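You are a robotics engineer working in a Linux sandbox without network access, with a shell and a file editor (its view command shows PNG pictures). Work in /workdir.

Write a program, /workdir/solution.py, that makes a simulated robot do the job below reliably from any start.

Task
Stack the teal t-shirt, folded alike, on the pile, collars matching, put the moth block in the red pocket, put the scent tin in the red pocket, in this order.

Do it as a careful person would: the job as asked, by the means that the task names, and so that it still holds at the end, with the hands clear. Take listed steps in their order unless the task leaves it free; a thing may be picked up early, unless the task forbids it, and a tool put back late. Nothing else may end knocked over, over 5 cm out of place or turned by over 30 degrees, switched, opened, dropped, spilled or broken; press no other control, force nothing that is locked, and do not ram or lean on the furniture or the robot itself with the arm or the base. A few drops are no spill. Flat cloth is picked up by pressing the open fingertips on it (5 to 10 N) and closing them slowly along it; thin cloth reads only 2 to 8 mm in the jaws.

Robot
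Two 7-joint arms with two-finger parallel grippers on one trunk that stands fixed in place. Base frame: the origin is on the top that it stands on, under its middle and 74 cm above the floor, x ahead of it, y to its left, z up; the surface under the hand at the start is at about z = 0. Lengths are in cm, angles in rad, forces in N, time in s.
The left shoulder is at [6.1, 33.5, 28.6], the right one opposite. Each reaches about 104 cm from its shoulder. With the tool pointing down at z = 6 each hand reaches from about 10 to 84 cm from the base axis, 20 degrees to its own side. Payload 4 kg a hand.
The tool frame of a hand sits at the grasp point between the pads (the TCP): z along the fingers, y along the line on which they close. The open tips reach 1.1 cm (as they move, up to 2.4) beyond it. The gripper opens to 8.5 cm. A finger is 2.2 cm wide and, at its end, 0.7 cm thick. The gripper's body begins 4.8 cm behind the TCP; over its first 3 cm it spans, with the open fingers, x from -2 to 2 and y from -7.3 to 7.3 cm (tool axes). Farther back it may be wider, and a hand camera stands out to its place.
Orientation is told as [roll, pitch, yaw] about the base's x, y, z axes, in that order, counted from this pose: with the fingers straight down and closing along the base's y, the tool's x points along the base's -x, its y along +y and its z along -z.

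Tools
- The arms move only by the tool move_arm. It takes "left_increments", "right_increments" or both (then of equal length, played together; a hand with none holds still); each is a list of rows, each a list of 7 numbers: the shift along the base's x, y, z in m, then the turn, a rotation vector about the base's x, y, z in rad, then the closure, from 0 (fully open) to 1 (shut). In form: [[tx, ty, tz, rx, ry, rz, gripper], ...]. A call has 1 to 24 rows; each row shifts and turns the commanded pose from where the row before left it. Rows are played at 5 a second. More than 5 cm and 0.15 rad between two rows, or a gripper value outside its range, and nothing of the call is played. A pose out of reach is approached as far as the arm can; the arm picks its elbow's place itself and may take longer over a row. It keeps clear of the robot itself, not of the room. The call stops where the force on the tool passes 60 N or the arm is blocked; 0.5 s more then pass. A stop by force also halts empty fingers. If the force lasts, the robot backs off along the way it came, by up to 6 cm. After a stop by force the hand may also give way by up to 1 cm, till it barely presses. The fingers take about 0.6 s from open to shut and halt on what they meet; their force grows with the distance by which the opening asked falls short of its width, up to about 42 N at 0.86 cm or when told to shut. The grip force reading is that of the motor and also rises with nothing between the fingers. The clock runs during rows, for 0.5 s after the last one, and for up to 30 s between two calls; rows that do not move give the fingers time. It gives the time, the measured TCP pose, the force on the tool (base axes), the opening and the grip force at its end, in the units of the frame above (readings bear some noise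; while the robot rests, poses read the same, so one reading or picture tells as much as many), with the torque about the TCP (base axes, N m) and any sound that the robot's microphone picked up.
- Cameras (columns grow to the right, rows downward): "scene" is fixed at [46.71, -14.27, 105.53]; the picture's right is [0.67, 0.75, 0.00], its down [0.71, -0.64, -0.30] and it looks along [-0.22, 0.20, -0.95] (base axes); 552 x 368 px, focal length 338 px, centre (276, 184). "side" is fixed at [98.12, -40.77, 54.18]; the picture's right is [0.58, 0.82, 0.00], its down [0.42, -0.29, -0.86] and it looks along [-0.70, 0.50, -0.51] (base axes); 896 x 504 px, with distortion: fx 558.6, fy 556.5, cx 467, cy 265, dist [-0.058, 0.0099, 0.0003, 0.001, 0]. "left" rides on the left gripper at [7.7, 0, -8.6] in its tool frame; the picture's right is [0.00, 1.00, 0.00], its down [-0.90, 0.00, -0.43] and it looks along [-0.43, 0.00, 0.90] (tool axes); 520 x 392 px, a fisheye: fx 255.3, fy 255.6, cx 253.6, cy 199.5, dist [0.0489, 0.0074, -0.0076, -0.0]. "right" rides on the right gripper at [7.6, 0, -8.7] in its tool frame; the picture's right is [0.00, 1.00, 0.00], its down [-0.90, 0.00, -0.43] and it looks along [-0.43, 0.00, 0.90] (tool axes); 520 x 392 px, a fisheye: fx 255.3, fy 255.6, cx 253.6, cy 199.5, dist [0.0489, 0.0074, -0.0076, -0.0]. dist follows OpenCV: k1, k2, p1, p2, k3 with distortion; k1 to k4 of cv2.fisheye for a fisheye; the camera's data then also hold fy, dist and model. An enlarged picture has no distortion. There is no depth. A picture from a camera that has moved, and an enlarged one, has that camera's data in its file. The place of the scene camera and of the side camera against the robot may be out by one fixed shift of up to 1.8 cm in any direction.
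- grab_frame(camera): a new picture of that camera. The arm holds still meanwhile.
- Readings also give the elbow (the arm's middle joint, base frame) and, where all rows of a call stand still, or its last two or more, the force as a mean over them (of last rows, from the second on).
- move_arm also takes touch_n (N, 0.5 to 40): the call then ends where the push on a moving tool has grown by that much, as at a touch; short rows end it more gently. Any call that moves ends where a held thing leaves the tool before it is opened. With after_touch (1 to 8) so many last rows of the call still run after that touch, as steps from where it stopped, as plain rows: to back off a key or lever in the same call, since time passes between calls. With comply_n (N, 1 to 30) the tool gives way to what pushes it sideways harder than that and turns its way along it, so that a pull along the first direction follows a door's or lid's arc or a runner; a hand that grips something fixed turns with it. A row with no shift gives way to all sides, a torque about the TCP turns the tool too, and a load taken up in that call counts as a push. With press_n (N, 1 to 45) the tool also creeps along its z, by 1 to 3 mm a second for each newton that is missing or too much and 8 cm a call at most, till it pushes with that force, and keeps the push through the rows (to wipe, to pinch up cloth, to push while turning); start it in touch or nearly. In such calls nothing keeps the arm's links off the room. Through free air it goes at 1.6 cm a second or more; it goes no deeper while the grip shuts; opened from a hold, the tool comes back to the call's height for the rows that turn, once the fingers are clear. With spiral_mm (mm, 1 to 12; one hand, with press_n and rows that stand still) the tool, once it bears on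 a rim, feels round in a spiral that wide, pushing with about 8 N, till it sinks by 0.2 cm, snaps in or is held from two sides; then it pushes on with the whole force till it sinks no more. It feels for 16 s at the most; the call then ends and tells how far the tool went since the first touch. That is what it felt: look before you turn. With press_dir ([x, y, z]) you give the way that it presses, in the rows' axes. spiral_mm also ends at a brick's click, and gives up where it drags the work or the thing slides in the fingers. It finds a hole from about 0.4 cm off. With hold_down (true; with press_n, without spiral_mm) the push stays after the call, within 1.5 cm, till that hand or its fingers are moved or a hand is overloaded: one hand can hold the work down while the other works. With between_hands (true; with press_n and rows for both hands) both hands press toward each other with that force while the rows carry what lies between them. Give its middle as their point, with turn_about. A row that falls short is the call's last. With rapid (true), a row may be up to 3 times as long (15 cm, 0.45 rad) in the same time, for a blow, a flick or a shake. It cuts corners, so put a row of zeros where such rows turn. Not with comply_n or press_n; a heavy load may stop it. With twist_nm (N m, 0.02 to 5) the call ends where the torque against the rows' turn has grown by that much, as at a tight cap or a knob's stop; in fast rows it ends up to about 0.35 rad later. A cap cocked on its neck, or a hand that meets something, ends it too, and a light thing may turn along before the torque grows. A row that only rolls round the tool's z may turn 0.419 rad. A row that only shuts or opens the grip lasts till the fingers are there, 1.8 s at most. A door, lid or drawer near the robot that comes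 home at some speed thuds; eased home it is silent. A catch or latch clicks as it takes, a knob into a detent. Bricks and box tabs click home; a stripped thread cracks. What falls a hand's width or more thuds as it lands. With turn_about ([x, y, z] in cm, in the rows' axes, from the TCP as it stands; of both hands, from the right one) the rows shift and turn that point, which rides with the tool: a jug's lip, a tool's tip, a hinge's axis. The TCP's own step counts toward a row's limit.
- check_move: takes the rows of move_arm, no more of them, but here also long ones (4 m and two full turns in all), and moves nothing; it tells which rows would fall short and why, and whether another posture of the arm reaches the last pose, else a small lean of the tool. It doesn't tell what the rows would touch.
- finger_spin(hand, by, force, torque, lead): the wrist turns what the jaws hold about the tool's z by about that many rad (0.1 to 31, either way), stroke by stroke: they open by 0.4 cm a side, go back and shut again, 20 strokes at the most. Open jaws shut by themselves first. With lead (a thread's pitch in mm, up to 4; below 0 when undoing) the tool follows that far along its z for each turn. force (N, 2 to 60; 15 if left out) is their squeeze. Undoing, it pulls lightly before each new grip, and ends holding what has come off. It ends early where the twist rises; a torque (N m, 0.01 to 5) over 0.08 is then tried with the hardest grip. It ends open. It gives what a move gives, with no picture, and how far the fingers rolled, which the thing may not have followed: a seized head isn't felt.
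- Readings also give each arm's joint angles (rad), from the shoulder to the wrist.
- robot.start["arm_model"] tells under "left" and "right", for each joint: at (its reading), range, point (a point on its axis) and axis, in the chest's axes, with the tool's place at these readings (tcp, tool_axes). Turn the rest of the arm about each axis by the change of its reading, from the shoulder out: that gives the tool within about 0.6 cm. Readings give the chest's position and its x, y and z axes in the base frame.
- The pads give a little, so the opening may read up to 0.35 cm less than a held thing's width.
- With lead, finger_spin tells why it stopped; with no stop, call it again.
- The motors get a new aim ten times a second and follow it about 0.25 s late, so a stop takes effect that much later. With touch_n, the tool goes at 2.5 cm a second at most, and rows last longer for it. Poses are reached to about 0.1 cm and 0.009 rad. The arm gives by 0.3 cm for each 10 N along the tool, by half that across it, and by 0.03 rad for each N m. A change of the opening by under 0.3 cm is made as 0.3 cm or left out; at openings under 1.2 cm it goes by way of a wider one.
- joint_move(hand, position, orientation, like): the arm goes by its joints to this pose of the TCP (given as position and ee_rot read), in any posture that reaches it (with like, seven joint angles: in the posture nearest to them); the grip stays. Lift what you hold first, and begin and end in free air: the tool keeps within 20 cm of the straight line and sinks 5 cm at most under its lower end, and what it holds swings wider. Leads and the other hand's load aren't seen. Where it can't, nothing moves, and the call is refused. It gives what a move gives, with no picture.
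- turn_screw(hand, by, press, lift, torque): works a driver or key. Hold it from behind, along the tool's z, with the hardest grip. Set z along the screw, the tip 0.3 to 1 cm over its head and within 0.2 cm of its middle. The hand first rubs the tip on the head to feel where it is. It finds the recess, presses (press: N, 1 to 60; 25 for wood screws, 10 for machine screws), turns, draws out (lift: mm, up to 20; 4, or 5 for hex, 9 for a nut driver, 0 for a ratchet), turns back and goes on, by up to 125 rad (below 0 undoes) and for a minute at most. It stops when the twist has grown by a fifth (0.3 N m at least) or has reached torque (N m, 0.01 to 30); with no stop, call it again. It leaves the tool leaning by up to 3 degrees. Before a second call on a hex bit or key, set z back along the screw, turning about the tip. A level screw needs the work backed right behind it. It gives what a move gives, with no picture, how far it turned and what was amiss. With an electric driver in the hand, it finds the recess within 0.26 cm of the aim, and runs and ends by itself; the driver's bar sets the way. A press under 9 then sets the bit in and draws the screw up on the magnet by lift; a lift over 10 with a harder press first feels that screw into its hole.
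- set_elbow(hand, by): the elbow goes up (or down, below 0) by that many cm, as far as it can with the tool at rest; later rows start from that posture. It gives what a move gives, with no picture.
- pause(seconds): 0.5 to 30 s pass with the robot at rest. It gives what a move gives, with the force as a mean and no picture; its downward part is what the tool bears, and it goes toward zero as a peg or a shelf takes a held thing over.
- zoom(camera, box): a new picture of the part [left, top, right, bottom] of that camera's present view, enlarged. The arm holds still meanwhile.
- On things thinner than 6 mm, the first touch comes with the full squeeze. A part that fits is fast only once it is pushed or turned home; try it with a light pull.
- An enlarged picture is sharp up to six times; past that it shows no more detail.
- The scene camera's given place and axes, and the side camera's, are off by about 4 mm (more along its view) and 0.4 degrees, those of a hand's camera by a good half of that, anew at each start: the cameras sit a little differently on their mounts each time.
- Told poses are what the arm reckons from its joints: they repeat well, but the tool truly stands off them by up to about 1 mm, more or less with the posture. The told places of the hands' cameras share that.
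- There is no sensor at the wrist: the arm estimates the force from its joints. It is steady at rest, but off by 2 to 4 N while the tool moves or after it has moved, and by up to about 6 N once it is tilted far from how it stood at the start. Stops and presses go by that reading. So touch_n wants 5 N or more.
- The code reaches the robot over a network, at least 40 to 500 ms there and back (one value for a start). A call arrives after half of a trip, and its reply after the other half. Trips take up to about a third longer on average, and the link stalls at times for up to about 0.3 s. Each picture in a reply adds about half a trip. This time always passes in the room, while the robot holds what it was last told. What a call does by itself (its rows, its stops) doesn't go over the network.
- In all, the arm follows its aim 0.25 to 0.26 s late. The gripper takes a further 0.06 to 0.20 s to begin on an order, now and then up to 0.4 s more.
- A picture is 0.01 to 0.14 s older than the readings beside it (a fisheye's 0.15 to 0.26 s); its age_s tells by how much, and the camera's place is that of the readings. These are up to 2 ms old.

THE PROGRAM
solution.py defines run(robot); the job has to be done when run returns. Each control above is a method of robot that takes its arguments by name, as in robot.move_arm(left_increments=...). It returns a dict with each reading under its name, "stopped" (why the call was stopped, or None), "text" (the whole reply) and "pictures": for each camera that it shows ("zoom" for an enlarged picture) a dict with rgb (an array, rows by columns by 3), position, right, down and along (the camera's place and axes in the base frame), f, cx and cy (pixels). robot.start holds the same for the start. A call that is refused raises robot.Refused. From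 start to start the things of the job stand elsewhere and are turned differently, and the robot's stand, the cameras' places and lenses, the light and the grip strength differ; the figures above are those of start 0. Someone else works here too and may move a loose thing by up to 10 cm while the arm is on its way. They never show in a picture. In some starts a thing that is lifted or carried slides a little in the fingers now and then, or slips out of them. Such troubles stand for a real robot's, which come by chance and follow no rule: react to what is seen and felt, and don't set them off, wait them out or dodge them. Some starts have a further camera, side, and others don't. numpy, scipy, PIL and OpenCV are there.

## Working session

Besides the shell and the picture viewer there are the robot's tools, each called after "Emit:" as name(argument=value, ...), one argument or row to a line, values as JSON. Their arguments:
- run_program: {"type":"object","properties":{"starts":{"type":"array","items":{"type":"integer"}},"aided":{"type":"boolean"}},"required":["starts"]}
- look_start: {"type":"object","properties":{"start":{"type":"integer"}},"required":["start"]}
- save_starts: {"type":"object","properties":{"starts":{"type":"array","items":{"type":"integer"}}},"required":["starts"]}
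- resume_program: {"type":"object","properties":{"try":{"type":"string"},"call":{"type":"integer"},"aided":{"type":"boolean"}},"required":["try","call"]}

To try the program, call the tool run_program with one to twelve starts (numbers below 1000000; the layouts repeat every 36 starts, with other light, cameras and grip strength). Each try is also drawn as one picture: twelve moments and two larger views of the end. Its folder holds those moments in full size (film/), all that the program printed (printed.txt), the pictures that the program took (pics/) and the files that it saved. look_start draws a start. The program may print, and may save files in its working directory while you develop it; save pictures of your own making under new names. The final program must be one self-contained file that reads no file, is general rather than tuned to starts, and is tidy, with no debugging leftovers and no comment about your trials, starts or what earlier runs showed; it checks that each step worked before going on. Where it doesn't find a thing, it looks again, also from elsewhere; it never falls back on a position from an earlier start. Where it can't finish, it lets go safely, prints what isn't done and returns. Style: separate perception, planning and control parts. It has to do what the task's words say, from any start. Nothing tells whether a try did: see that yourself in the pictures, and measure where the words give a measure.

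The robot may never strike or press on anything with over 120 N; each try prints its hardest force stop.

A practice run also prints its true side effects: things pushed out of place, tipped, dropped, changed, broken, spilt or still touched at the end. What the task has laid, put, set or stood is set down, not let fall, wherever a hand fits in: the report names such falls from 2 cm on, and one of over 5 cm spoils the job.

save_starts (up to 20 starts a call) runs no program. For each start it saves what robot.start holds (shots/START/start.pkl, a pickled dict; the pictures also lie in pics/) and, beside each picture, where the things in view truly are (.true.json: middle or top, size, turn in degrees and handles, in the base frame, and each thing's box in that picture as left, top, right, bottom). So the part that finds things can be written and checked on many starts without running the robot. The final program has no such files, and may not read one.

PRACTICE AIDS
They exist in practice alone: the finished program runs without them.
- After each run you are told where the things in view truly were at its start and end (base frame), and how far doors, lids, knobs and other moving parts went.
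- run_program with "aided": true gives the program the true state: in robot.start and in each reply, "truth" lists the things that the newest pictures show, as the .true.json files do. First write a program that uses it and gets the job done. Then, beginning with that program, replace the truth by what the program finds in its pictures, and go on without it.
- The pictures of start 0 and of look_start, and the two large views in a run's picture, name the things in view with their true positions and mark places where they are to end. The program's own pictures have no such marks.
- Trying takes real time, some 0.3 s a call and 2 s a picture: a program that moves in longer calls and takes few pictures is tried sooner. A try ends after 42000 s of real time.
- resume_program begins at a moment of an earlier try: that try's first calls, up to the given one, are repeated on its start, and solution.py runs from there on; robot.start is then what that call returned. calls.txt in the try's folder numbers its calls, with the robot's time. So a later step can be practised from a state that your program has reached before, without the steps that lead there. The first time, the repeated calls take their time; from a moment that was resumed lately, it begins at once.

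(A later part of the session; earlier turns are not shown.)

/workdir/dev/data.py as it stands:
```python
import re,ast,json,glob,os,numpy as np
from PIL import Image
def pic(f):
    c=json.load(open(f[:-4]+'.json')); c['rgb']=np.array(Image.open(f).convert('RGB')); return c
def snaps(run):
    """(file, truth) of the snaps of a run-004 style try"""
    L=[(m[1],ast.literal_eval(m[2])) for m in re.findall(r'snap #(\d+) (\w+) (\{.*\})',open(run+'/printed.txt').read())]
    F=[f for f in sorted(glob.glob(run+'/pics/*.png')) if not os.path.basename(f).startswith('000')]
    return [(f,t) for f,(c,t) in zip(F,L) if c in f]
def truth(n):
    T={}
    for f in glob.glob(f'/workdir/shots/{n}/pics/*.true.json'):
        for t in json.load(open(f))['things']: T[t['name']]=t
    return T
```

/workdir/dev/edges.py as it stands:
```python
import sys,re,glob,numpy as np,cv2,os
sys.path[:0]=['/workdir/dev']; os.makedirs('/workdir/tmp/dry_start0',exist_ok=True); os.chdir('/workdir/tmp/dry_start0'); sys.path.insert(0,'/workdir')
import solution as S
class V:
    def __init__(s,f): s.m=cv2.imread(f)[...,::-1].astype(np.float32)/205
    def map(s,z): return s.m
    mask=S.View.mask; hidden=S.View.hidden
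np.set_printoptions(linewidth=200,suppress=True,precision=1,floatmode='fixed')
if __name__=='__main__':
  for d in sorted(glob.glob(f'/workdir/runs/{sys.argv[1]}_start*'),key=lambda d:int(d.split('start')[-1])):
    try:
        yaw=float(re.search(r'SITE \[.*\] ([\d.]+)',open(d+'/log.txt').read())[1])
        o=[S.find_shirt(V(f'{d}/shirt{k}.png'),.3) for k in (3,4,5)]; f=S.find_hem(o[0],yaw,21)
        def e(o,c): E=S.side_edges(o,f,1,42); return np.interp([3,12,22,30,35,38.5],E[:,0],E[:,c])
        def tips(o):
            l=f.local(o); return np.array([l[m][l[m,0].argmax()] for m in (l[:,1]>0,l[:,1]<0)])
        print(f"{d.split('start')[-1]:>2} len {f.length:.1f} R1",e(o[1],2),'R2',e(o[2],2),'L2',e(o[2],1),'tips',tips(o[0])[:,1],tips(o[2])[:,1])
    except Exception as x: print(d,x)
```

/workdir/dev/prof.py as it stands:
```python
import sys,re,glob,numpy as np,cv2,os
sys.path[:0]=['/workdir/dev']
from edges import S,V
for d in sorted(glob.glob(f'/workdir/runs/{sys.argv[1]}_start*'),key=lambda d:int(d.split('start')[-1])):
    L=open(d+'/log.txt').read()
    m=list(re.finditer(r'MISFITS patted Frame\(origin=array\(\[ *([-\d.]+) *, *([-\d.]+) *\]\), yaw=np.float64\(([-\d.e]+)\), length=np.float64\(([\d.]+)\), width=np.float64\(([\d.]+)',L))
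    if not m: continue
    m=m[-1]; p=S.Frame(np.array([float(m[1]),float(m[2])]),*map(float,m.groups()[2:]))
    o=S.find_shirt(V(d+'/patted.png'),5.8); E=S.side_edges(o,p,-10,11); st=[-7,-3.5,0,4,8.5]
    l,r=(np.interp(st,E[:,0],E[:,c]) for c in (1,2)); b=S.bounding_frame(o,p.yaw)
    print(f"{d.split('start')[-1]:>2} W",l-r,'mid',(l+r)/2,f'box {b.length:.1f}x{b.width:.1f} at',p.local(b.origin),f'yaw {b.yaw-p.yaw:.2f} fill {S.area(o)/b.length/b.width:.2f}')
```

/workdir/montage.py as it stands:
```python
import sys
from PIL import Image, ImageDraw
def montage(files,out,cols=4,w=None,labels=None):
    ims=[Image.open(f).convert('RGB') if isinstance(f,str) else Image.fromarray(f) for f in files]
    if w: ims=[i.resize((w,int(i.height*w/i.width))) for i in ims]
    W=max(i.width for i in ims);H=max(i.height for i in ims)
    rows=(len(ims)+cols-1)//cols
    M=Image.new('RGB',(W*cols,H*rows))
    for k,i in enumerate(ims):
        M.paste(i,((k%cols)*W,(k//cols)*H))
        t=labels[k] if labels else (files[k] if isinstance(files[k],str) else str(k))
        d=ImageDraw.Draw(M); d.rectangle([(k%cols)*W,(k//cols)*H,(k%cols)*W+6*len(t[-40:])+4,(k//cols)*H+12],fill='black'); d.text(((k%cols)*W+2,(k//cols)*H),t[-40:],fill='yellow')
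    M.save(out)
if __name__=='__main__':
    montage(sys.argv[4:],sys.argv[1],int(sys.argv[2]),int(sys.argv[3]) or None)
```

Emit:
run_program(
  starts=[3,14,0,4,13,9,19,16,5,2,17,7],
  aided=true,
)

```text
start 3: the program ran to its end; ended at 828 s after 368 calls; force stops 0; side effects: none; picture: runs/010_start3/film.png
truly, at the start (base frame, cm): teal t-shirt middle [47.1, 30.6, 3.2], its own corners (two of the hem, then the upper outer ends) [[44.8, 38.3, 0.1], [47.3, 31.4, 0.1], [38.6, 23.6, 0.1], [53.3, 37.8, 0.1]], the middle of its top edge [46.8, 22.0, 0.5], 21% lying open; moth block middle [21.4, -38.2, 1.5], turned 15.0 degrees; red pocket top [55.6, -22.8, 0.6], turned 89.0 degrees; scent tin middle [23.7, -46.9, 1.6], turned 15.0 degrees; long dish middle [22.6, -42.6, 0.6], turned 15.0 degrees
truly, at the end (base frame, cm): teal t-shirt middle [56.6, -37.7, 6.0], its own corners (two of the hem, then the upper outer ends) [[48.1, -38.2, 5.4], [48.4, -34.1, 6.0], [55.1, -31.1, 5.7], [54.0, -37.9, 5.7]], the middle of its top edge [44.7, -36.6, 4.9], 30% lying open; moth block middle [21.4, -38.2, 1.5], turned 15.0 degrees; red pocket top [55.6, -22.8, 0.6], turned 89.0 degrees; scent tin middle [23.7, -46.9, 1.6], turned 15.0 degrees; folded orange t-shirt middle [55.4, -38.1, 3.7], turned 89.0 degrees; folded blue t-shirt middle [55.2, -37.5, 1.6], turned 88.0 degrees; linen tray middle [55.4, -34.3, 1.6], turned 89.0 degrees; long dish middle [22.6, -42.6, 0.6], turned 15.0 degrees
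The t-shirt is not stacked neatly: redo on purpose.
RuntimeError('time cap')
                                         ^^^^^^^^^^^^^^^^^^^^^^^^^^^^^^
RuntimeError: time cap

start 14: the program ran to its end; ended at 869 s after 349 calls; force stops 0; side effects: none; picture: runs/010_start14/film.png
truly, at the start (base frame, cm): teal t-shirt middle [33.6, 39.1, 3.2], its own corners (two of the hem, then the upper outer ends) [[31.2, 46.7, 0.1], [33.7, 39.9, 0.1], [25.1, 32.0, 0.1], [39.7, 46.3, 0.1]], the middle of its top edge [33.3, 30.5, 0.5], 21% lying open; moth block middle [16.5, -19.0, 1.5], turned -102.0 degrees; red pocket top [44.2, -19.6, 0.6], turned 82.0 degrees; scent tin middle [7.7, -17.1, 1.6], turned -102.0 degrees; linen tray middle [42.6, -31.0, 1.6], turned 82.0 degrees; folded orange t-shirt middle [42.1, -34.7, 3.7], turned 82.0 degrees; folded blue t-shirt middle [42.0, -33.6, 1.6], turned 81.0 degrees
truly, at the end (base frame, cm): teal t-shirt middle [37.2, 18.8, 0.9], its own corners (two of the hem, then the upper outer ends) [[59.1, 31.2, 0.2], [43.6, 14.0, 0.2], [15.1, 30.3, 2.1], [47.7, -1.5, 0.1]], the middle of its top edge [23.7, 9.6, 0.2], 60% lying open; moth block middle [16.5, -19.0, 1.5], turned -102.0 degrees; red pocket top [44.2, -19.6, 0.6], turned 82.0 degrees; scent tin middle [7.7, -17.1, 1.6], turned -102.0 degrees; long dish middle [12.1, -18.0, 0.6], turned -102.0 degrees
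The t-shirt is not stacked neatly: redo on purpose.
Trying again: the hands did not get to the cloth.
RuntimeError('time cap')
                                         ^^^^^^^^^^^^^^^^^^^^^^^^^^^^^^
RuntimeError: time cap

start 0: the program ran to its end; ended at 850 s after 376 calls; force stops 0; side effects: scent dish was pushed out of place; duck tee is still touched; picture: runs/010_start0/film.png
truly, at the start (base frame, cm): teal t-shirt middle [43.9, 45.5, 3.2], its own corners (two of the hem, then the upper outer ends) [[45.9, 53.2, 0.1], [44.4, 46.1, 0.1], [32.9, 43.9, 0.1], [52.9, 48.4, 0.1]], the middle of its top edge [39.1, 38.3, 0.5], 20% lying open; moth block middle [25.6, -16.8, 1.5], turned -180.0 degrees; red pocket top [51.9, -8.9, 0.6], turned 91.0 degrees; scent tin middle [25.6, -7.8, 1.6], turned -180.0 degrees; long dish middle [25.6, -12.3, 0.6], turned -180.0 degrees; linen tray middle [52.1, -20.4, 1.6], turned 91.0 degrees; folded orange t-shirt middle [52.2, -24.1, 3.7], turned 92.0 degrees; folded blue t-shirt middle [51.9, -23.7, 1.6], turned 90.0 degrees
truly, at the end (base frame, cm): teal t-shirt middle [39.8, 31.3, 1.4], its own corners (two of the hem, then the upper outer ends) [[44.1, 43.6, 1.2], [40.4, 51.3, 0.9], [49.3, 22.9, 1.7], [48.0, 15.0, 0.1]], the middle of its top edge [29.0, 22.3, 1.2], 43% lying open; moth block middle [25.0, -11.3, 1.5], turned -161.0 degrees; red pocket top [52.3, -6.0, 0.6], turned 92.0 degrees; scent tin middle [23.9, -7.1, 1.6], turned -157.0 degrees
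The t-shirt is not stacked neatly: redo on purpose.
Trying again: the hands did not get to the cloth.
Trying again: the hands did not get to the cloth.
Trying again: the hands did not get to the cloth.
Trying again: the hands did not get to the cloth.
Trying again: the hands did not get to the cloth.
Trying again: the hands did not get to the cloth.
RuntimeError('time cap')
                                         ^^^^^^^^^^^^^^^^^^^^^^^^^^^^^^
RuntimeError: time cap

start 4: the program ran to its end; ended at 779 s after 308 calls; force stops 0; side effects: duck tee is still touched; picture: runs/010_start4/film.png
truly, at the start (base frame, cm): teal t-shirt middle [53.3, 28.7, 3.2], its own corners (two of the hem, then the upper outer ends) [[52.1, 36.6, 0.1], [53.6, 29.4, 0.1], [44.0, 22.8, 0.1], [60.5, 35.0, 0.1]], the middle of its top edge [51.9, 20.1, 0.5], 21% lying open; moth block middle [26.0, -59.0, 1.5], turned 179.0 degrees; red pocket top [54.9, -30.3, 0.6], turned 81.0 degrees; scent tin middle [26.1, -50.0, 1.6], turned 179.0 degrees; long dish middle [26.1, -54.5, 0.6], turned 179.0 degrees
truly, at the end (base frame, cm): teal t-shirt middle [37.5, 7.2, 3.6], its own corners (two of the hem, then the upper outer ends) [[34.9, 5.3, 1.1], [40.7, 19.4, 19.0], [37.5, 1.2, 5.6], [38.8, -5.4, 0.1]], the middle of its top edge [43.1, -4.5, 1.2], 26% lying open; moth block middle [26.0, -59.0, 1.5], turned 179.0 degrees; red pocket top [54.9, -30.3, 0.6], turned 81.0 degrees; scent tin middle [26.1, -50.0, 1.6], turned 179.0 degrees; long dish middle [26.1, -54.5, 0.6], turned 179.0 degrees; folded orange t-shirt middle [52.6, -45.4, 3.7], turned 81.0 degrees; folded blue t-shirt middle [52.5, -44.2, 1.6], turned 80.0 degrees
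The t-shirt is not stacked neatly: redo on purpose.
RuntimeError('time cap')
                                         ^^^^^^^^^^^^^^^^^^^^^^^^^^^^^^
RuntimeError: time cap

start 13: the program ran to its end; ended at 767 s after 287 calls; force stops 0; side effects: duck tee is still touched; picture: runs/010_start13/film.png
truly, at the start (base frame, cm): teal t-shirt middle [49.3, 42.5, 3.2], its own corners (two of the hem, then the upper outer ends) [[50.9, 50.3, 0.1], [49.8, 43.1, 0.1], [38.5, 40.2, 0.1], [58.1, 45.9, 0.1]], the middle of its top edge [45.0, 34.9, 0.5], 21% lying open; moth block middle [21.3, -30.2, 1.5], turned 1.0 degrees; red pocket top [44.1, -27.8, 0.6], turned 110.0 degrees; scent tin middle [21.5, -39.2, 1.6], turned 1.0 degrees; linen tray middle [48.1, -38.6, 1.6], turned 110.0 degrees; folded orange t-shirt middle [49.5, -42.1, 3.7], turned 111.0 degrees; folded blue t-shirt middle [49.1, -41.7, 1.6], turned 110.0 degrees; long dish middle [21.4, -34.7, 0.6], turned 1.0 degrees
truly, at the end (base frame, cm): teal t-shirt middle [47.8, -10.2, 31.4], its own corners (two of the hem, then the upper outer ends) [[40.3, -19.3, 18.8], [27.0, -12.8, 41.6], [42.1, -6.7, 12.6], [62.5, -9.0, 40.9]], the middle of its top edge [57.4, -4.0, 30.8], 28% lying open; moth block middle [21.3, -30.2, 1.5], turned 1.0 degrees; red pocket top [44.1, -27.8, 0.6], turned 110.0 degrees; scent tin middle [21.5, -39.2, 1.6], turned 1.0 degrees
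The t-shirt is not stacked neatly: redo on purpose.
RuntimeError('time cap')
                                         ^^^^^^^^^^^^^^^^^^^^^^^^^^^^^^
RuntimeError: time cap

start 9: the program ran to its end; ended at 848 s after 323 calls; force stops 0; side effects: none; picture: runs/010_start9/film.png
truly, at the start (base frame, cm): teal t-shirt middle [35.9, 39.0, 3.2], its own corners (two of the hem, then the upper outer ends) [[36.4, 46.9, 0.1], [36.3, 39.6, 0.1], [25.5, 35.3, 0.1], [44.2, 43.5, 0.1]], the middle of its top edge [32.6, 31.0, 0.5], 21% lying open; moth block middle [7.5, -12.6, 1.5], turned 70.0 degrees; red pocket top [40.3, -18.4, 0.6], turned 95.0 degrees; scent tin middle [15.9, -15.7, 1.6], turned 70.0 degrees; linen tray middle [41.3, -29.8, 1.6], turned 95.0 degrees; folded orange t-shirt middle [41.7, -33.6, 3.7], turned 96.0 degrees; folded blue t-shirt middle [41.3, -33.5, 1.6], turned 95.0 degrees
truly, at the end (base frame, cm): teal t-shirt middle [41.0, 23.3, 1.2], its own corners (two of the hem, then the upper outer ends) [[55.7, 4.7, 1.4], [54.1, 35.8, 0.7], [18.3, 29.7, 2.0], [55.1, 26.1, 1.3]], the middle of its top edge [33.0, 18.3, 3.0], 47% lying open; moth block middle [7.5, -12.6, 1.5], turned 70.0 degrees; red pocket top [40.3, -18.4, 0.6], turned 95.0 degrees; scent tin middle [15.9, -15.7, 1.6], turned 70.0 degrees; long dish middle [11.7, -14.2, 0.6], turned 70.0 degrees; linen tray middle [41.3, -29.8, 1.6], turned 95.0 degrees
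The t-shirt is not stacked neatly: redo on purpose.
Trying again: the hands did not get to the cloth.
RuntimeError('time cap')
                                         ^^^^^^^^^^^^^^^^^^^^^^^^^^^^^^
RuntimeError: time cap

start 19: the program ran to its end; ended at 697 s after 330 calls; force stops 0; side effects: none; picture: runs/010_start19/film.png
truly, at the start (base frame, cm): teal t-shirt middle [49.8, 51.6, 3.2], its own corners (two of the hem, then the upper outer ends) [[51.4, 59.3, 0.1], [50.3, 52.1, 0.1], [39.0, 49.3, 0.1], [58.7, 54.9, 0.1]], the middle of its top edge [45.5, 44.0, 0.5], 21% lying open; moth block middle [16.7, -12.7, 1.5], turned 105.0 degrees; red pocket top [48.1, -7.8, 0.6], turned 92.0 degrees; scent tin middle [25.4, -10.4, 1.6], turned 105.0 degrees; long dish middle [21.0, -11.5, 0.6], turned 105.0 degrees; linen tray middle [48.5, -19.3, 1.6], turned 92.0 degrees; folded orange t-shirt middle [48.7, -23.0, 3.7], turned 93.0 degrees; folded blue t-shirt middle [48.2, -22.7, 1.6], turned 91.0 degrees
truly, at the end (base frame, cm): teal t-shirt middle [48.9, 30.1, 1.2], its own corners (two of the hem, then the upper outer ends) [[66.3, 16.8, 0.2], [62.0, 36.3, 3.0], [29.0, 35.8, 3.5], [62.4, 34.2, 3.0]], the middle of its top edge [38.0, 34.4, 2.0], 44% lying open; moth block middle [16.7, -12.7, 1.5], turned 105.0 degrees; red pocket top [48.1, -7.8, 0.6], turned 92.0 degrees; scent tin middle [25.4, -10.4, 1.6], turned 105.0 degrees; linen tray middle [48.5, -19.3, 1.6], turned 92.0 degrees; folded orange t-shirt middle [48.7, -23.0, 3.7], turned 92.0 degrees; folded blue t-shirt middle [48.3, -22.7, 1.6], turned 91.0 degrees
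he hands did not get to the cloth.
Trying again: the hands did not get to the cloth.
Trying again: the hands did not get to the cloth.
Trying again: the hands did not get to the cloth.
Trying again: a move was stopped: stopped in row 2 (left hand): the arm was blocked (arm near the other arm); the commanded pose is now the measured one.
Trying again: the hands did not get to the cloth.
Trying again: the hands did not get to the cloth.
Trying again: the hands did not get to the cloth.
Trying again: a move was stopped: stopped in row 1 (left hand): the arm was blocked (arm near the other arm); the commanded pose is now the measured one.
Trying again: a move was stopped: stopped in row 1 (left hand): the arm was blocked (arm near the other arm); the commanded pose is now the measured one.
Trying again: a move was stopped: stopped in row 1 (left hand): the arm was blocked (arm near the other arm); the commanded pose is now the measured one.
Trying again: a move was stopped: stopped in row 1 (left hand): the arm was blocked (arm near the other arm); the commanded pose is now the measured one.
Trying again: a move was stopped: stopped in row 1 (left hand): the arm was blocked (arm near the other arm); the commanded pose is now the measured one.
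Trying again: a move was stopped: stopped in row 1 (left hand): the arm was blocked (arm near the other arm); the commanded pose is now the measured one.
Trying again: a move was stopped: stopped in row 1 (left hand): the arm was blocked (arm near the other arm); the commanded pose is now the measured one.
Trying again: a move was stopped: stopped in row 1 (left hand): the arm was blocked (arm near the other arm); the commanded pose is now the measured one.
Trying again: a move was stopped: stopped in row 1 (left hand): the arm was blocked (arm near the other arm); the commanded pose is now the measured one.
Trying again: a move was stopped: stopped in row 1 (left hand): the arm was blocked (arm near the other arm); the commanded pose is now the measured one.
Trying again: a move was stopped: stopped in row 1 (left hand): the arm was blocked (arm near the other arm); the commanded pose is now the measured one.
Trying again: a move was stopped: stopped in row 1 (left hand): the arm was blocked (arm near the other arm); the commanded pose is now the measured one.
Stopped: the t-shirt could not be folded.
 stopped in row 1 (left hand): the arm was blocked (arm near the other arm); the commanded pose is now the measured one

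start 16: the program ran to its end; ended at 815 s after 340 calls; force stops 0; side effects: none; picture: runs/010_start16/film.png
truly, at the start (base frame, cm): teal t-shirt middle [29.7, 40.8, 3.2], its own corners (two of the hem, then the upper outer ends) [[26.5, 48.1, 0.1], [29.8, 41.6, 0.1], [22.1, 32.8, 0.1], [35.0, 48.7, 0.1]], the middle of its top edge [30.4, 32.2, 0.5], 21% lying open; moth block middle [16.0, -9.7, 1.5], turned -17.0 degrees; red pocket top [40.9, -16.8, 0.6], turned 100.0 degrees; scent tin middle [13.4, -18.3, 1.6], turned -17.0 degrees; linen tray middle [42.9, -28.1, 1.6], turned 100.0 degrees; folded orange t-shirt middle [43.6, -31.8, 3.7], turned 101.0 degrees; folded blue t-shirt middle [43.2, -31.9, 1.6], turned 100.0 degrees; long dish middle [14.7, -14.0, 0.6], turned -17.0 degrees
truly, at the end (base frame, cm): teal t-shirt middle [44.9, -29.2, 6.1], its own corners (two of the hem, then the upper outer ends) [[44.9, -28.1, 7.1], [37.4, -37.1, 6.8], [31.0, -23.6, 3.5], [31.4, -25.0, 5.6]], the middle of its top edge [48.9, -27.3, 7.5], 27% lying open; moth block middle [43.7, -16.5, 1.7], turned 100.0 degrees; red pocket top [40.9, -16.8, 0.6], turned 100.0 degrees; scent tin middle [34.8, -18.0, 1.8], turned 21.0 degrees; folded orange t-shirt middle [43.7, -31.8, 3.7], turned 101.0 degrees; linen tray middle [42.9, -28.1, 1.6], turned 100.0 degrees; folded blue t-shirt middle [43.2, -31.9, 1.6], turned 100.0 degrees; long dish middle [14.7, -14.0, 0.6], turned -17.0 degrees
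The t-shirt is not stacked neatly: redo on purpose.
Trying again: the shirt seems to have been moved.
Done.

start 5: the program ran to its end; ended at 869 s after 392 calls; force stops 0; side effects: duck tee is still touched; picture: runs/010_start5/film.png
truly, at the start (base frame, cm): teal t-shirt middle [52.2, 41.8, 3.2], its own corners (two of the hem, then the upper outer ends) [[50.1, 49.5, 0.1], [52.4, 42.5, 0.1], [43.4, 35.0, 0.1], [58.6, 48.7, 0.1]], the middle of its top edge [51.6, 33.1, 0.5], 20% lying open; moth block middle [31.8, -34.8, 1.5], turned -173.0 degrees; red pocket top [52.4, -23.8, 0.6], turned 91.0 degrees; scent tin middle [30.6, -25.9, 1.6], turned -173.0 degrees; long dish middle [31.2, -30.3, 0.6], turned -173.0 degrees; linen tray middle [52.7, -35.3, 1.6], turned 91.0 degrees; folded orange t-shirt middle [52.8, -39.1, 3.7], turned 92.0 degrees; folded blue t-shirt middle [52.5, -38.7, 1.6], turned 91.0 degrees
truly, at the end (base frame, cm): teal t-shirt middle [45.0, 20.1, 0.9], its own corners (two of the hem, then the upper outer ends) [[63.6, 1.6, 1.2], [33.5, -1.4, 0.2], [21.0, 30.5, 3.2], [65.1, 27.2, 2.6]], the middle of its top edge [42.0, 21.4, 0.6], 69% lying open; moth block middle [31.8, -34.8, 1.5], turned -173.0 degrees; red pocket top [52.4, -23.8, 0.6], turned 91.0 degrees; scent tin middle [30.6, -25.9, 1.6], turned -173.0 degrees
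Trying again: the hands did not get to the cloth.
Trying again: the hands did not get to the cloth.
Trying again: the hands did not get to the cloth.
Trying again: the hands did not get to the cloth.
The t-shirt is not stacked neatly: redo on purpose.
RuntimeError('time cap')
                                         ^^^^^^^^^^^^^^^^^^^^^^^^^^^^^^
RuntimeError: time cap

start 2: the program ran to its end; ended at 839 s after 340 calls; force stops 0; side effects: duck tee is still touched; picture: runs/010_start2/film.png
truly, at the start (base frame, cm): teal t-shirt middle [43.0, 53.0, 3.2], its own corners (two of the hem, then the upper outer ends) [[43.6, 60.9, 0.1], [43.4, 53.6, 0.1], [32.5, 49.4, 0.1], [51.4, 57.4, 0.1]], the middle of its top edge [39.6, 45.0, 0.5], 21% lying open; moth block middle [19.2, -26.5, 1.5], turned 145.0 degrees; red pocket top [53.9, -10.2, 0.6], turned 81.0 degrees; scent tin middle [24.4, -19.1, 1.6], turned 145.0 degrees; folded orange t-shirt middle [51.5, -25.3, 3.7], turned 81.0 degrees; linen tray middle [52.0, -21.6, 1.6], turned 81.0 degrees; folded blue t-shirt middle [51.4, -24.1, 1.6], turned 80.0 degrees; long dish middle [21.8, -22.8, 0.6], turned 145.0 degrees
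truly, at the end (base frame, cm): teal t-shirt middle [46.8, -7.0, 29.0], its own corners (two of the hem, then the upper outer ends) [[61.4, -8.6, 12.2], [32.8, -5.1, 8.6], [25.8, -8.7, 42.5], [65.3, -8.0, 42.7]], the middle of its top edge [46.8, -12.7, 30.4], 24% lying open; moth block middle [19.2, -26.5, 1.5], turned 145.0 degrees; red pocket top [53.9, -10.2, 0.6], turned 81.0 degrees; scent tin middle [24.4, -19.1, 1.6], turned 145.0 degrees
The t-shirt is not stacked neatly: redo on purpose.
Trying again: the hands did not get to the cloth.
Trying again: the hands did not get to the cloth.
Trying again: the hands did not get to the cloth.
Trying again: the hands did not get to the cloth.
RuntimeError('time cap')
                                         ^^^^^^^^^^^^^^^^^^^^^^^^^^^^^^
RuntimeError: time cap

start 17: the program ran to its end; ended at 816 s after 289 calls; force stops 0; side effects: duck tee is still touched; picture: runs/010_start17/film.png
truly, at the start (base frame, cm): teal t-shirt middle [38.5, 45.4, 3.2], its own corners (two of the hem, then the upper outer ends) [[36.7, 53.1, 0.1], [38.7, 46.1, 0.1], [29.6, 38.8, 0.1], [45.1, 52.1, 0.1]], the middle of its top edge [37.7, 36.7, 0.5], 21% lying open; moth block middle [23.3, -11.9, 1.5], turned -2.0 degrees; red pocket top [49.7, -8.5, 0.6], turned 77.0 degrees; scent tin middle [23.0, -20.9, 1.6], turned -2.0 degrees; folded orange t-shirt middle [46.2, -23.4, 3.7], turned 77.0 degrees; linen tray middle [47.0, -19.7, 1.6], turned 77.0 degrees; folded blue t-shirt middle [46.2, -22.5, 1.6], turned 76.0 degrees; long dish middle [23.2, -16.4, 0.6], turned -2.0 degrees
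truly, at the end (base frame, cm): teal t-shirt middle [49.2, 19.6, 0.5], its own corners (two of the hem, then the upper outer ends) [[27.8, 26.2, 1.9], [29.1, 4.1, 0.6], [58.5, -0.3, 0.1], [61.8, 36.0, 1.2]], the middle of its top edge [69.2, 21.3, 0.2], 89% lying open; moth block middle [23.3, -11.9, 1.5], turned -2.0 degrees; red pocket top [49.7, -8.5, 0.6], turned 77.0 degrees; scent tin middle [23.0, -20.9, 1.6], turned -2.0 degrees; long dish middle [23.2, -16.4, 0.6], turned -2.0 degrees; linen tray middle [47.0, -19.7, 1.6], turned 77.0 degrees; folded blue t-shirt middle [46.2, -22.5, 1.6], turned 76.0 degrees; folded orange t-shirt middle [46.2, -23.4, 3.7], turned 77.0 degrees; boat leaflet middle [44.2, 37.6, -22.2], turned 90.0 degrees
The t-shirt is not stacked neatly: redo on purpose.
RuntimeError('time cap')
                                         ^^^^^^^^^^^^^^^^^^^^^^^^^^^^^^
RuntimeError: time cap

start 7: the program ran to its end; ended at 748 s after 302 calls; force stops 0; side effects: duck tee is still touched; picture: runs/010_start7/film.png
truly, at the start (base frame, cm): teal t-shirt middle [43.1, 36.7, 3.2], its own corners (two of the hem, then the upper outer ends) [[42.7, 44.6, 0.1], [43.5, 37.4, 0.1], [33.2, 31.8, 0.1], [50.9, 42.2, 0.1]], the middle of its top edge [40.8, 28.3, 0.5], 21% lying open; moth block middle [16.7, -18.7, 1.5], turned 79.0 degrees; red pocket top [49.2, -22.7, 0.6], turned 97.0 degrees; scent tin middle [25.6, -20.4, 1.6], turned 79.0 degrees; folded orange t-shirt middle [51.2, -37.9, 3.7], turned 98.0 degrees; linen tray middle [50.7, -34.1, 1.6], turned 97.0 degrees; folded blue t-shirt middle [50.7, -37.9, 1.6], turned 96.0 degrees; long dish middle [21.2, -19.6, 0.6], turned 79.0 degrees
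truly, at the end (base frame, cm): teal t-shirt middle [40.9, 6.5, 0.9], its own corners (two of the hem, then the upper outer ends) [[61.8, -9.0, 1.1], [58.4, 20.4, 0.4], [30.1, 19.2, 0.5], [29.1, -5.7, 0.8]], the middle of its top edge [34.1, 15.2, 3.2], 64% lying open; moth block middle [16.7, -18.7, 1.5], turned 79.0 degrees; red pocket top [49.2, -22.7, 0.6], turned 97.0 degrees; scent tin middle [25.6, -20.4, 1.6], turned 79.0 degrees; long dish middle [21.2, -19.6, 0.6], turned 79.0 degrees; linen tray middle [50.7, -34.1, 1.6], turned 97.0 degrees; needlework box board middle [38.8, -30.2, -24.0], turned 90.0 degrees; folded blue t-shirt middle [50.7, -38.0, 1.6], turned 96.0 degrees; folded orange t-shirt middle [51.2, -37.9, 3.7], turned 98.0 degrees
The t-shirt is not stacked neatly: redo on purpose.
RuntimeError('time cap')
                                         ^^^^^^^^^^^^^^^^^^^^^^^^^^^^^^
RuntimeError: time cap
```

```bash
cd /workdir; python3 dev/true.py 010 | cut -c1-200; python3 dev/prof.py 010; python3 dev/edges.py 010
```

```text
  0 stac [[-10.3, -7.3], [-10.1, 9.9], [10.5, -8.5], [10.7, 8.8]] W 17.2 17.3 neck [-10.4, 1.3] lowz 5.4
 0 len 41.9 R1 [-8.1 -8.3 -7.8 -7.4 -7.1 -7.0] R2 [-8.1 -8.3 -7.7 -7.4 -7.1 -7.1] L2 [8.9 8.9 8.6 8.3 8.4 8.0] tips [ 5.9 -4.4] [ 5.6 -4.6]
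 2 len 42.3 R1 [-8.8 -8.9 -7.8 -6.8 -6.3 -5.8] R2 [-8.8 -8.8 -7.8 -6.9 -6.3 -5.9] L2 [9.7 9.9 9.3 8.5 8.1 7.4] tips [ 5.2 -4.8] [ 5.0 -4.9]
 3 len 43.3 R1 [-9.2 -9.1 -8.4 -8.2 -8.3 -8.6] R2 [-9.1 -9.0 -8.2 -7.9 -8.2 -8.6] L2 [7.7 8.2 8.2 8.3 8.3 7.9] tips [ 5.4 -5.0] [ 5.7 -4.7]
 4 len 42.7 R1 [-8.9 -8.5 -7.9 -7.8 -7.9 -8.1] R2 [-8.6 -8.4 -7.9 -7.7 -7.9 -8.0] L2 [7.9 7.9 7.7 7.5 7.6 7.4] tips [ 5.0 -5.0] [ 5.0 -5.0]
 5 len 42.6 R1 [-8.4 -7.8 -6.7 -5.7 -5.2 -5.0] R2 [-8.2 -7.6 -6.6 -5.7 -5.2 -4.9] L2 [8.6 8.5 8.2 7.9 7.7 7.5] tips [ 5.3 -5.0] [ 5.5 -4.4]
 7 len 43.2 R1 [-8.8 -9.4 -9.0 -8.0 -7.5 -7.0] R2 [-8.6 -9.3 -8.8 -7.8 -7.5 -7.1] L2 [9.1 9.9 9.3 8.7 8.2 7.6] tips [ 5.6 -4.7] [ 5.2 -4.8]
 9 len 42.8 R1 [-8.8 -8.4 -8.0 -8.0 -8.3 -8.8] R2 [-8.4 -8.2 -8.0 -8.0 -8.3 -8.8] L2 [7.7 8.1 8.2 8.1 8.2 8.3] tips [ 5.0 -4.8] [ 5.3 -5.1]
13 len 42.8 R1 [-8.5 -8.2 -7.6 -7.6 -7.8 -7.9] R2 [-8.2 -7.9 -7.6 -7.4 -7.7 -7.8] L2 [8.0 8.3 8.2 8.0 8.1 8.1] tips [ 5.4 -3.8] [ 5.2 -4.1]
14 len 42.9 R1 [-7.9 -8.3 -8.1 -7.6 -7.5 -7.3] R2 [-7.5 -8.0 -7.7 -7.4 -7.4 -7.3] L2 [8.8 8.7 8.5 8.4 8.3 8.5] tips [ 5.8 -4.1] [ 5.7 -4.0]
16 len 41.8 R1 [-8.8 -8.6 -8.1 -7.8 -7.7 -7.7] R2 [-8.5 -8.4 -7.9 -7.7 -7.6 -7.7] L2 [8.1 8.3 8.1 7.8 7.3 6.7] tips [ 4.6 -4.9] [ 5.0 -4.9]
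17 len 42.5 R1 [-8.1 -7.9 -6.8 -5.7 -5.4 -5.4] R2 [-7.7 -7.7 -6.8 -5.7 -5.4 -5.6] L2 [8.4 8.8 8.8 8.0 7.7 7.3] tips [ 5.2 -4.9] [ 5.4 -5.0]
19 len 42.7 R1 [-8.2 -7.9 -7.6 -7.3 -7.1 -7.3] R2 [-8.3 -7.9 -7.5 -7.3 -7.1 -7.2] L2 [8.1 8.4 8.3 7.9 7.6 7.2] tips [ 5.3 -4.7] [ 5.3 -4.8]Traceback (most recent call last):
  File "/workdir/dev/true.py", line 16, in <module>
    *(['| pile err',loc([float(m[1]),float(m[2])]).round(1).tolist(),round(float(m[3])-y,2),round(float(m[4]),1),round(float(m[5]),1),'tab',tab,*w] if 'patted' in l else []))
                               ~^^^
TypeError: 'NoneType' object is not subscriptable
```

```bash
cd /workdir; python3 montage.py tmp/m1.png 4 480 $(for s in 3 14 0 4 13 9 19 16 5 2 17 7; do echo runs/010_start$s/patted_zoom.png; done); python3 dev/laid.py 010 | cut -c1-170
```

```text
  0 hang  neck [-17.0, 1.1] 7.2 hem [[-14.8, -1.9], [-13.3, 3.1]] cuffs [[-14.0, 5.5], [-16.1, 3.5]] 
  0 laid [[-10.2, -7.2], [-9.9, 9.9], [9.0, -8.8], [9.6, 9.2]] neck [-10.4, 1.4] 4.9 hem [[-8.3, -1.9], [-6.1, 2.9]] cuffs [[0.8, 4.7], [-0.9, 3.3]] ['9.2', '9.2']
  0 stac [[-10.3, -7.3], [-10.1, 9.9], [10.5, -8.5], [10.7, 8.8]] neck [-10.4, 1.3] 4.9 hem [[-8.3, -1.9], [-6.2, 2.9]] cuffs [[0.7, 4.7], [-1.1, 3.3]] 
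  2 hang  neck [-17.0, -1.3] 7.0 hem [[-13.9, -9.0], [-13.9, 7.1]] cuffs [[-14.9, 8.5], [-13.6, -2.7]] 
  2 laid [[-7.5, -12.4], [-9.2, 9.4], [9.8, -9.9], [9.4, 10.2]] neck [-10.5, -1.0] 5.0 hem [[-7.9, -10.1], [-5.6, 7.3]] cuffs [[0.3, 7.5], [-3.4, -2.5]] ['9.2', '9.2']
  2 stac [[-7.4, -12.5], [-9.2, 9.3], [10.5, -9.7], [11.8, 10.0]] neck [-10.3, -1.2] 5.0 hem [[-7.8, -10.1], [-5.7, 7.3]] cuffs [[0.2, 7.5], [-3.4, -2.5]] 
  3 hang  neck [-17.0, -0.3] 7.2 hem [[-14.1, -3.5], [-13.9, 1.5]] cuffs [[-14.5, 8.5], [-12.7, 0.3]] 
  3 laid [[-9.2, -9.5], [-9.9, 10.5], [8.6, -8.0], [9.7, 9.2]] neck [-10.5, 1.2] 4.9 hem [[-8.1, -2.3], [-7.4, 2.2]] cuffs [[-1.3, 8.0], [-2.3, 0.9]] ['9.0', '9.2']
  3 stac [[-8.9, -9.4], [-9.8, 10.5], [10.4, -7.8], [10.8, 9.1]] neck [-10.3, 1.2] 4.9 hem [[-7.9, -2.3], [-7.2, 2.2]] cuffs [[-1.2, 8.1], [-2.1, 0.9]] 
  3 hang  neck [-15.6, 0.5] 7.6 hem [[-13.4, -0.8], [-14.3, 2.8]] cuffs [[-14.4, 6.8], [-14.3, -0.0]] 
  3 laid [[-8.0, -10.0], [-9.2, 10.6], [9.1, -8.4], [9.6, 8.9]] neck [-10.4, 1.3] 4.9 hem [[-7.3, -0.2], [-7.0, 4.0]] cuffs [[-0.5, 6.9], [-1.3, 0.1]] ['9.0', '9.3']
  3 stac [[-8.1, -10.0], [-9.2, 10.6], [10.6, -8.2], [11.5, 8.6]] neck [-10.3, 1.3] 4.9 hem [[-7.3, -0.2], [-7.0, 4.0]] cuffs [[-0.5, 6.9], [-1.4, 0.1]] 
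  4 hang  neck [-16.9, 0.9] 7.1 hem [[-14.0, -2.9], [-14.4, 2.9]] cuffs [[-13.2, 4.1], [-14.6, -3.0]] 
  4 laid [[-8.8, -9.8], [-10.0, 8.2], [9.1, -8.8], [7.8, 8.7]] neck [-9.7, -0.1] 4.9 hem [[-4.9, -2.9], [-6.8, 2.7]] cuffs [[0.8, 3.1], [1.2, -3.1]] ['8.6', '9.3']
  4 stac [[-9.0, -9.8], [-10.2, 8.1], [11.1, -8.6], [10.2, 8.4]] neck [-9.7, -0.1] 4.9 hem [[-5.1, -3.0], [-7.0, 2.6]] cuffs [[0.8, 3.1], [1.1, -3.1]] 
  5 hang  neck [-17.2, -1.3] 7.8 hem [[-15.3, -2.5], [-14.0, 2.1]] cuffs [[-13.6, 4.8], [-16.7, 4.4]] 
  5 laid [[-9.5, -10.1], [-9.4, 7.6], [8.8, -9.5], [9.1, 7.1]] neck [-10.1, -1.4] 5.1 hem [[-8.6, -2.9], [-7.7, 1.5]] cuffs [[1.5, 4.4], [-2.6, 4.3]] ['8.8', '9.3']
  5 stac [[-9.6, -10.1], [-9.5, 7.5], [10.8, -8.8], [11.2, 6.5]] neck [-10.2, -1.4] 5.1 hem [[-8.7, -2.9], [-7.7, 1.5]] cuffs [[1.5, 4.4], [-2.7, 4.2]] 
  7 hang  neck [-17.0, 1.2] 7.2 hem [[-13.6, -7.6], [-16.7, 6.6]] cuffs [[-13.3, 4.3], [-15.0, -0.1]] 
  7 laid [[-10.8, -9.7], [-9.3, 9.9], [9.1, -9.5], [8.2, 10.4]] neck [-10.3, 0.4] 4.9 hem [[-11.3, -9.0], [-8.4, 5.8]] cuffs [[0.1, 3.4], [0.9, -0.4]] ['9.1', '9.1']
  7 stac [[-10.7, -10.0], [-9.3, 9.8], [9.2, -9.5], [10.3, 9.9]] neck [-10.4, 0.2] 4.9 hem [[-11.1, -9.1], [-8.3, 5.7]] cuffs [[0.2, 3.4], [0.9, -0.4]] 
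  9 hang  neck [-15.9, 1.7] 7.6 hem [[-12.7, -2.6], [-13.2, 1.3]] cuffs [[-13.1, 7.7], [-13.3, 0.3]] 
  9 laid [[-10.3, -8.6], [-7.3, 11.1], [8.8, -8.7], [9.3, 8.3]] neck [-9.3, 1.9] 6.3 hem [[-10.2, -2.3], [-9.3, 1.9]] cuffs [[2.7, 7.7], [-1.3, 0.4]] ['9.1', '9.2']
  9 stac [[-10.3, -8.7], [-7.3, 11.2], [10.6, -8.6], [11.4, 7.9]] neck [-9.2, 1.9] 6.3 hem [[-10.2, -2.3], [-9.2, 1.9]] cuffs [[2.7, 7.8], [-1.2, 0.4]] 
 13 hang  neck [-16.1, 0.2] 6.6 hem [[-14.2, -1.8], [-12.1, 1.7]] cuffs [[-14.0, 3.8], [-15.7, 2.9]] 
 13 laid [[-9.1, -9.4], [-9.4, 8.9], [9.1, -8.6], [8.8, 8.4]] neck [-10.2, -0.3] 4.9 hem [[-9.3, -2.7], [-7.5, 2.1]] cuffs [[1.1, 3.2], [-1.9, 2.5]] ['9.0', '9.2']
 13 stac [[-8.9, -9.3], [-9.4, 9.0], [10.3, -8.2], [10.2, 7.4]] neck [-10.1, -0.2] 4.9 hem [[-9.1, -2.6], [-7.5, 2.2]] cuffs [[1.1, 3.2], [-2.0, 2.5]] 
 14 hang  neck [-16.5, -0.6] 6.7 hem [[-12.8, -2.2], [-13.2, 2.0]] cuffs [[-12.8, 5.3], [-13.8, -0.0]] 
 14 laid [[-9.5, -8.8], [-9.6, 8.8], [8.7, -9.1], [9.2, 9.1]] neck [-10.0, 0.3] 4.9 hem [[-8.5, -1.6], [-7.9, 2.5]] cuffs [[0.6, 5.5], [0.4, 0.2]] ['9.3', '9.2']
 14 stac [[-9.3, -8.8], [-9.5, 9.0], [10.4, -8.4], [11.1, 8.8]] neck [-9.9, 0.3] 4.9 hem [[-8.3, -1.5], [-7.8, 2.6]] cuffs [[0.8, 5.7], [0.6, 0.3]] 
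 16 hang  neck [-15.4, -2.0] 5.9 hem [[-13.8, -4.3], [-13.2, 3.1]] cuffs [[-11.0, -0.4], [-14.7, 2.5]] 
 16 laid [[-10.8, -9.0], [-11.1, 8.2], [8.7, -8.3], [7.9, 9.0]] neck [-10.2, -2.3] 5.3 hem [[-10.8, -5.2], [-11.4, 3.6]] cuffs [[-1.1, -0.6], [-2.5, 2.5]] ['9.3', '9.2']
 16 stac [[-10.6, -9.0], [-11.0, 8.2], [10.4, -7.9], [9.2, 8.5]] neck [-10.2, -2.4] 5.3 hem [[-10.7, -5.4], [-11.3, 3.6]] cuffs [[-1.1, -0.7], [-2.5, 2.5]] 
 16 hang  neck [-15.7, 3.8] 24.5 hem [[-16.8, 4.2], [-16.4, -3.0]] cuffs [[-14.9, 9.8], [-19.6, 7.2]] 
 16 laid [[-7.8, -8.6], [-11.7, 9.8], [9.5, -8.7], [10.2, 9.3]] neck [6.4, 3.4] 7.3 hem [[2.3, 3.6], [-7.1, -4.0]] cuffs [[-10.9, 10.6], [-10.6, 8.7]] ['9.1', '9.2']
 16 stac [[-7.8, -8.6], [-11.6, 9.8], [10.9, -8.4], [11.0, 8.9]] neck [6.3, 3.4] 7.6 hem [[2.2, 3.6], [-7.1, -4.0]] cuffs [[-10.8, 10.6], [-10.6, 8.7]] 
 17 hang  neck [-16.8, -2.3] 7.7 hem [[-13.3, -3.9], [-14.3, 2.7]] cuffs [[-12.6, -1.6], [-14.8, 2.5]] 
 17 laid [[-10.2, -9.2], [-8.8, 8.4], [8.3, -8.3], [8.1, 9.0]] neck [-9.7, -2.2] 6.1 hem [[-10.9, -3.6], [-8.0, 1.8]] cuffs [[1.5, -1.7], [0.2, 2.4]] ['9.2', '9.2']
 17 stac [[-10.0, -9.3], [-8.7, 8.6], [10.5, -7.8], [10.6, 7.6]] neck [-9.6, -2.2] 6.1 hem [[-10.7, -3.7], [-7.9, 1.8]] cuffs [[1.6, -1.7], [0.2, 2.4]] 
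 19 hang  neck [-16.3, 0.4] 6.6 hem [[-13.5, -3.3], [-13.1, 3.4]] cuffs [[-12.0, 1.7], [-13.6, 1.3]] 
 19 laid [[-9.5, -8.2], [-9.3, 8.2], [9.1, -9.2], [9.4, 8.2]] neck [-9.6, 0.5] 4.9 hem [[-7.8, -3.3], [-6.5, 3.4]] cuffs [[-0.3, 0.9], [0.1, 1.1]] ['9.2', '9.2']
 19 stac [[-9.5, -8.2], [-9.4, 8.2], [10.8, -8.7], [11.3, 7.5]] neck [-9.6, 0.5] 4.9 hem [[-7.8, -3.3], [-6.6, 3.5]] cuffs [[-0.3, 0.9], [-0.0, 1.1]] 
```

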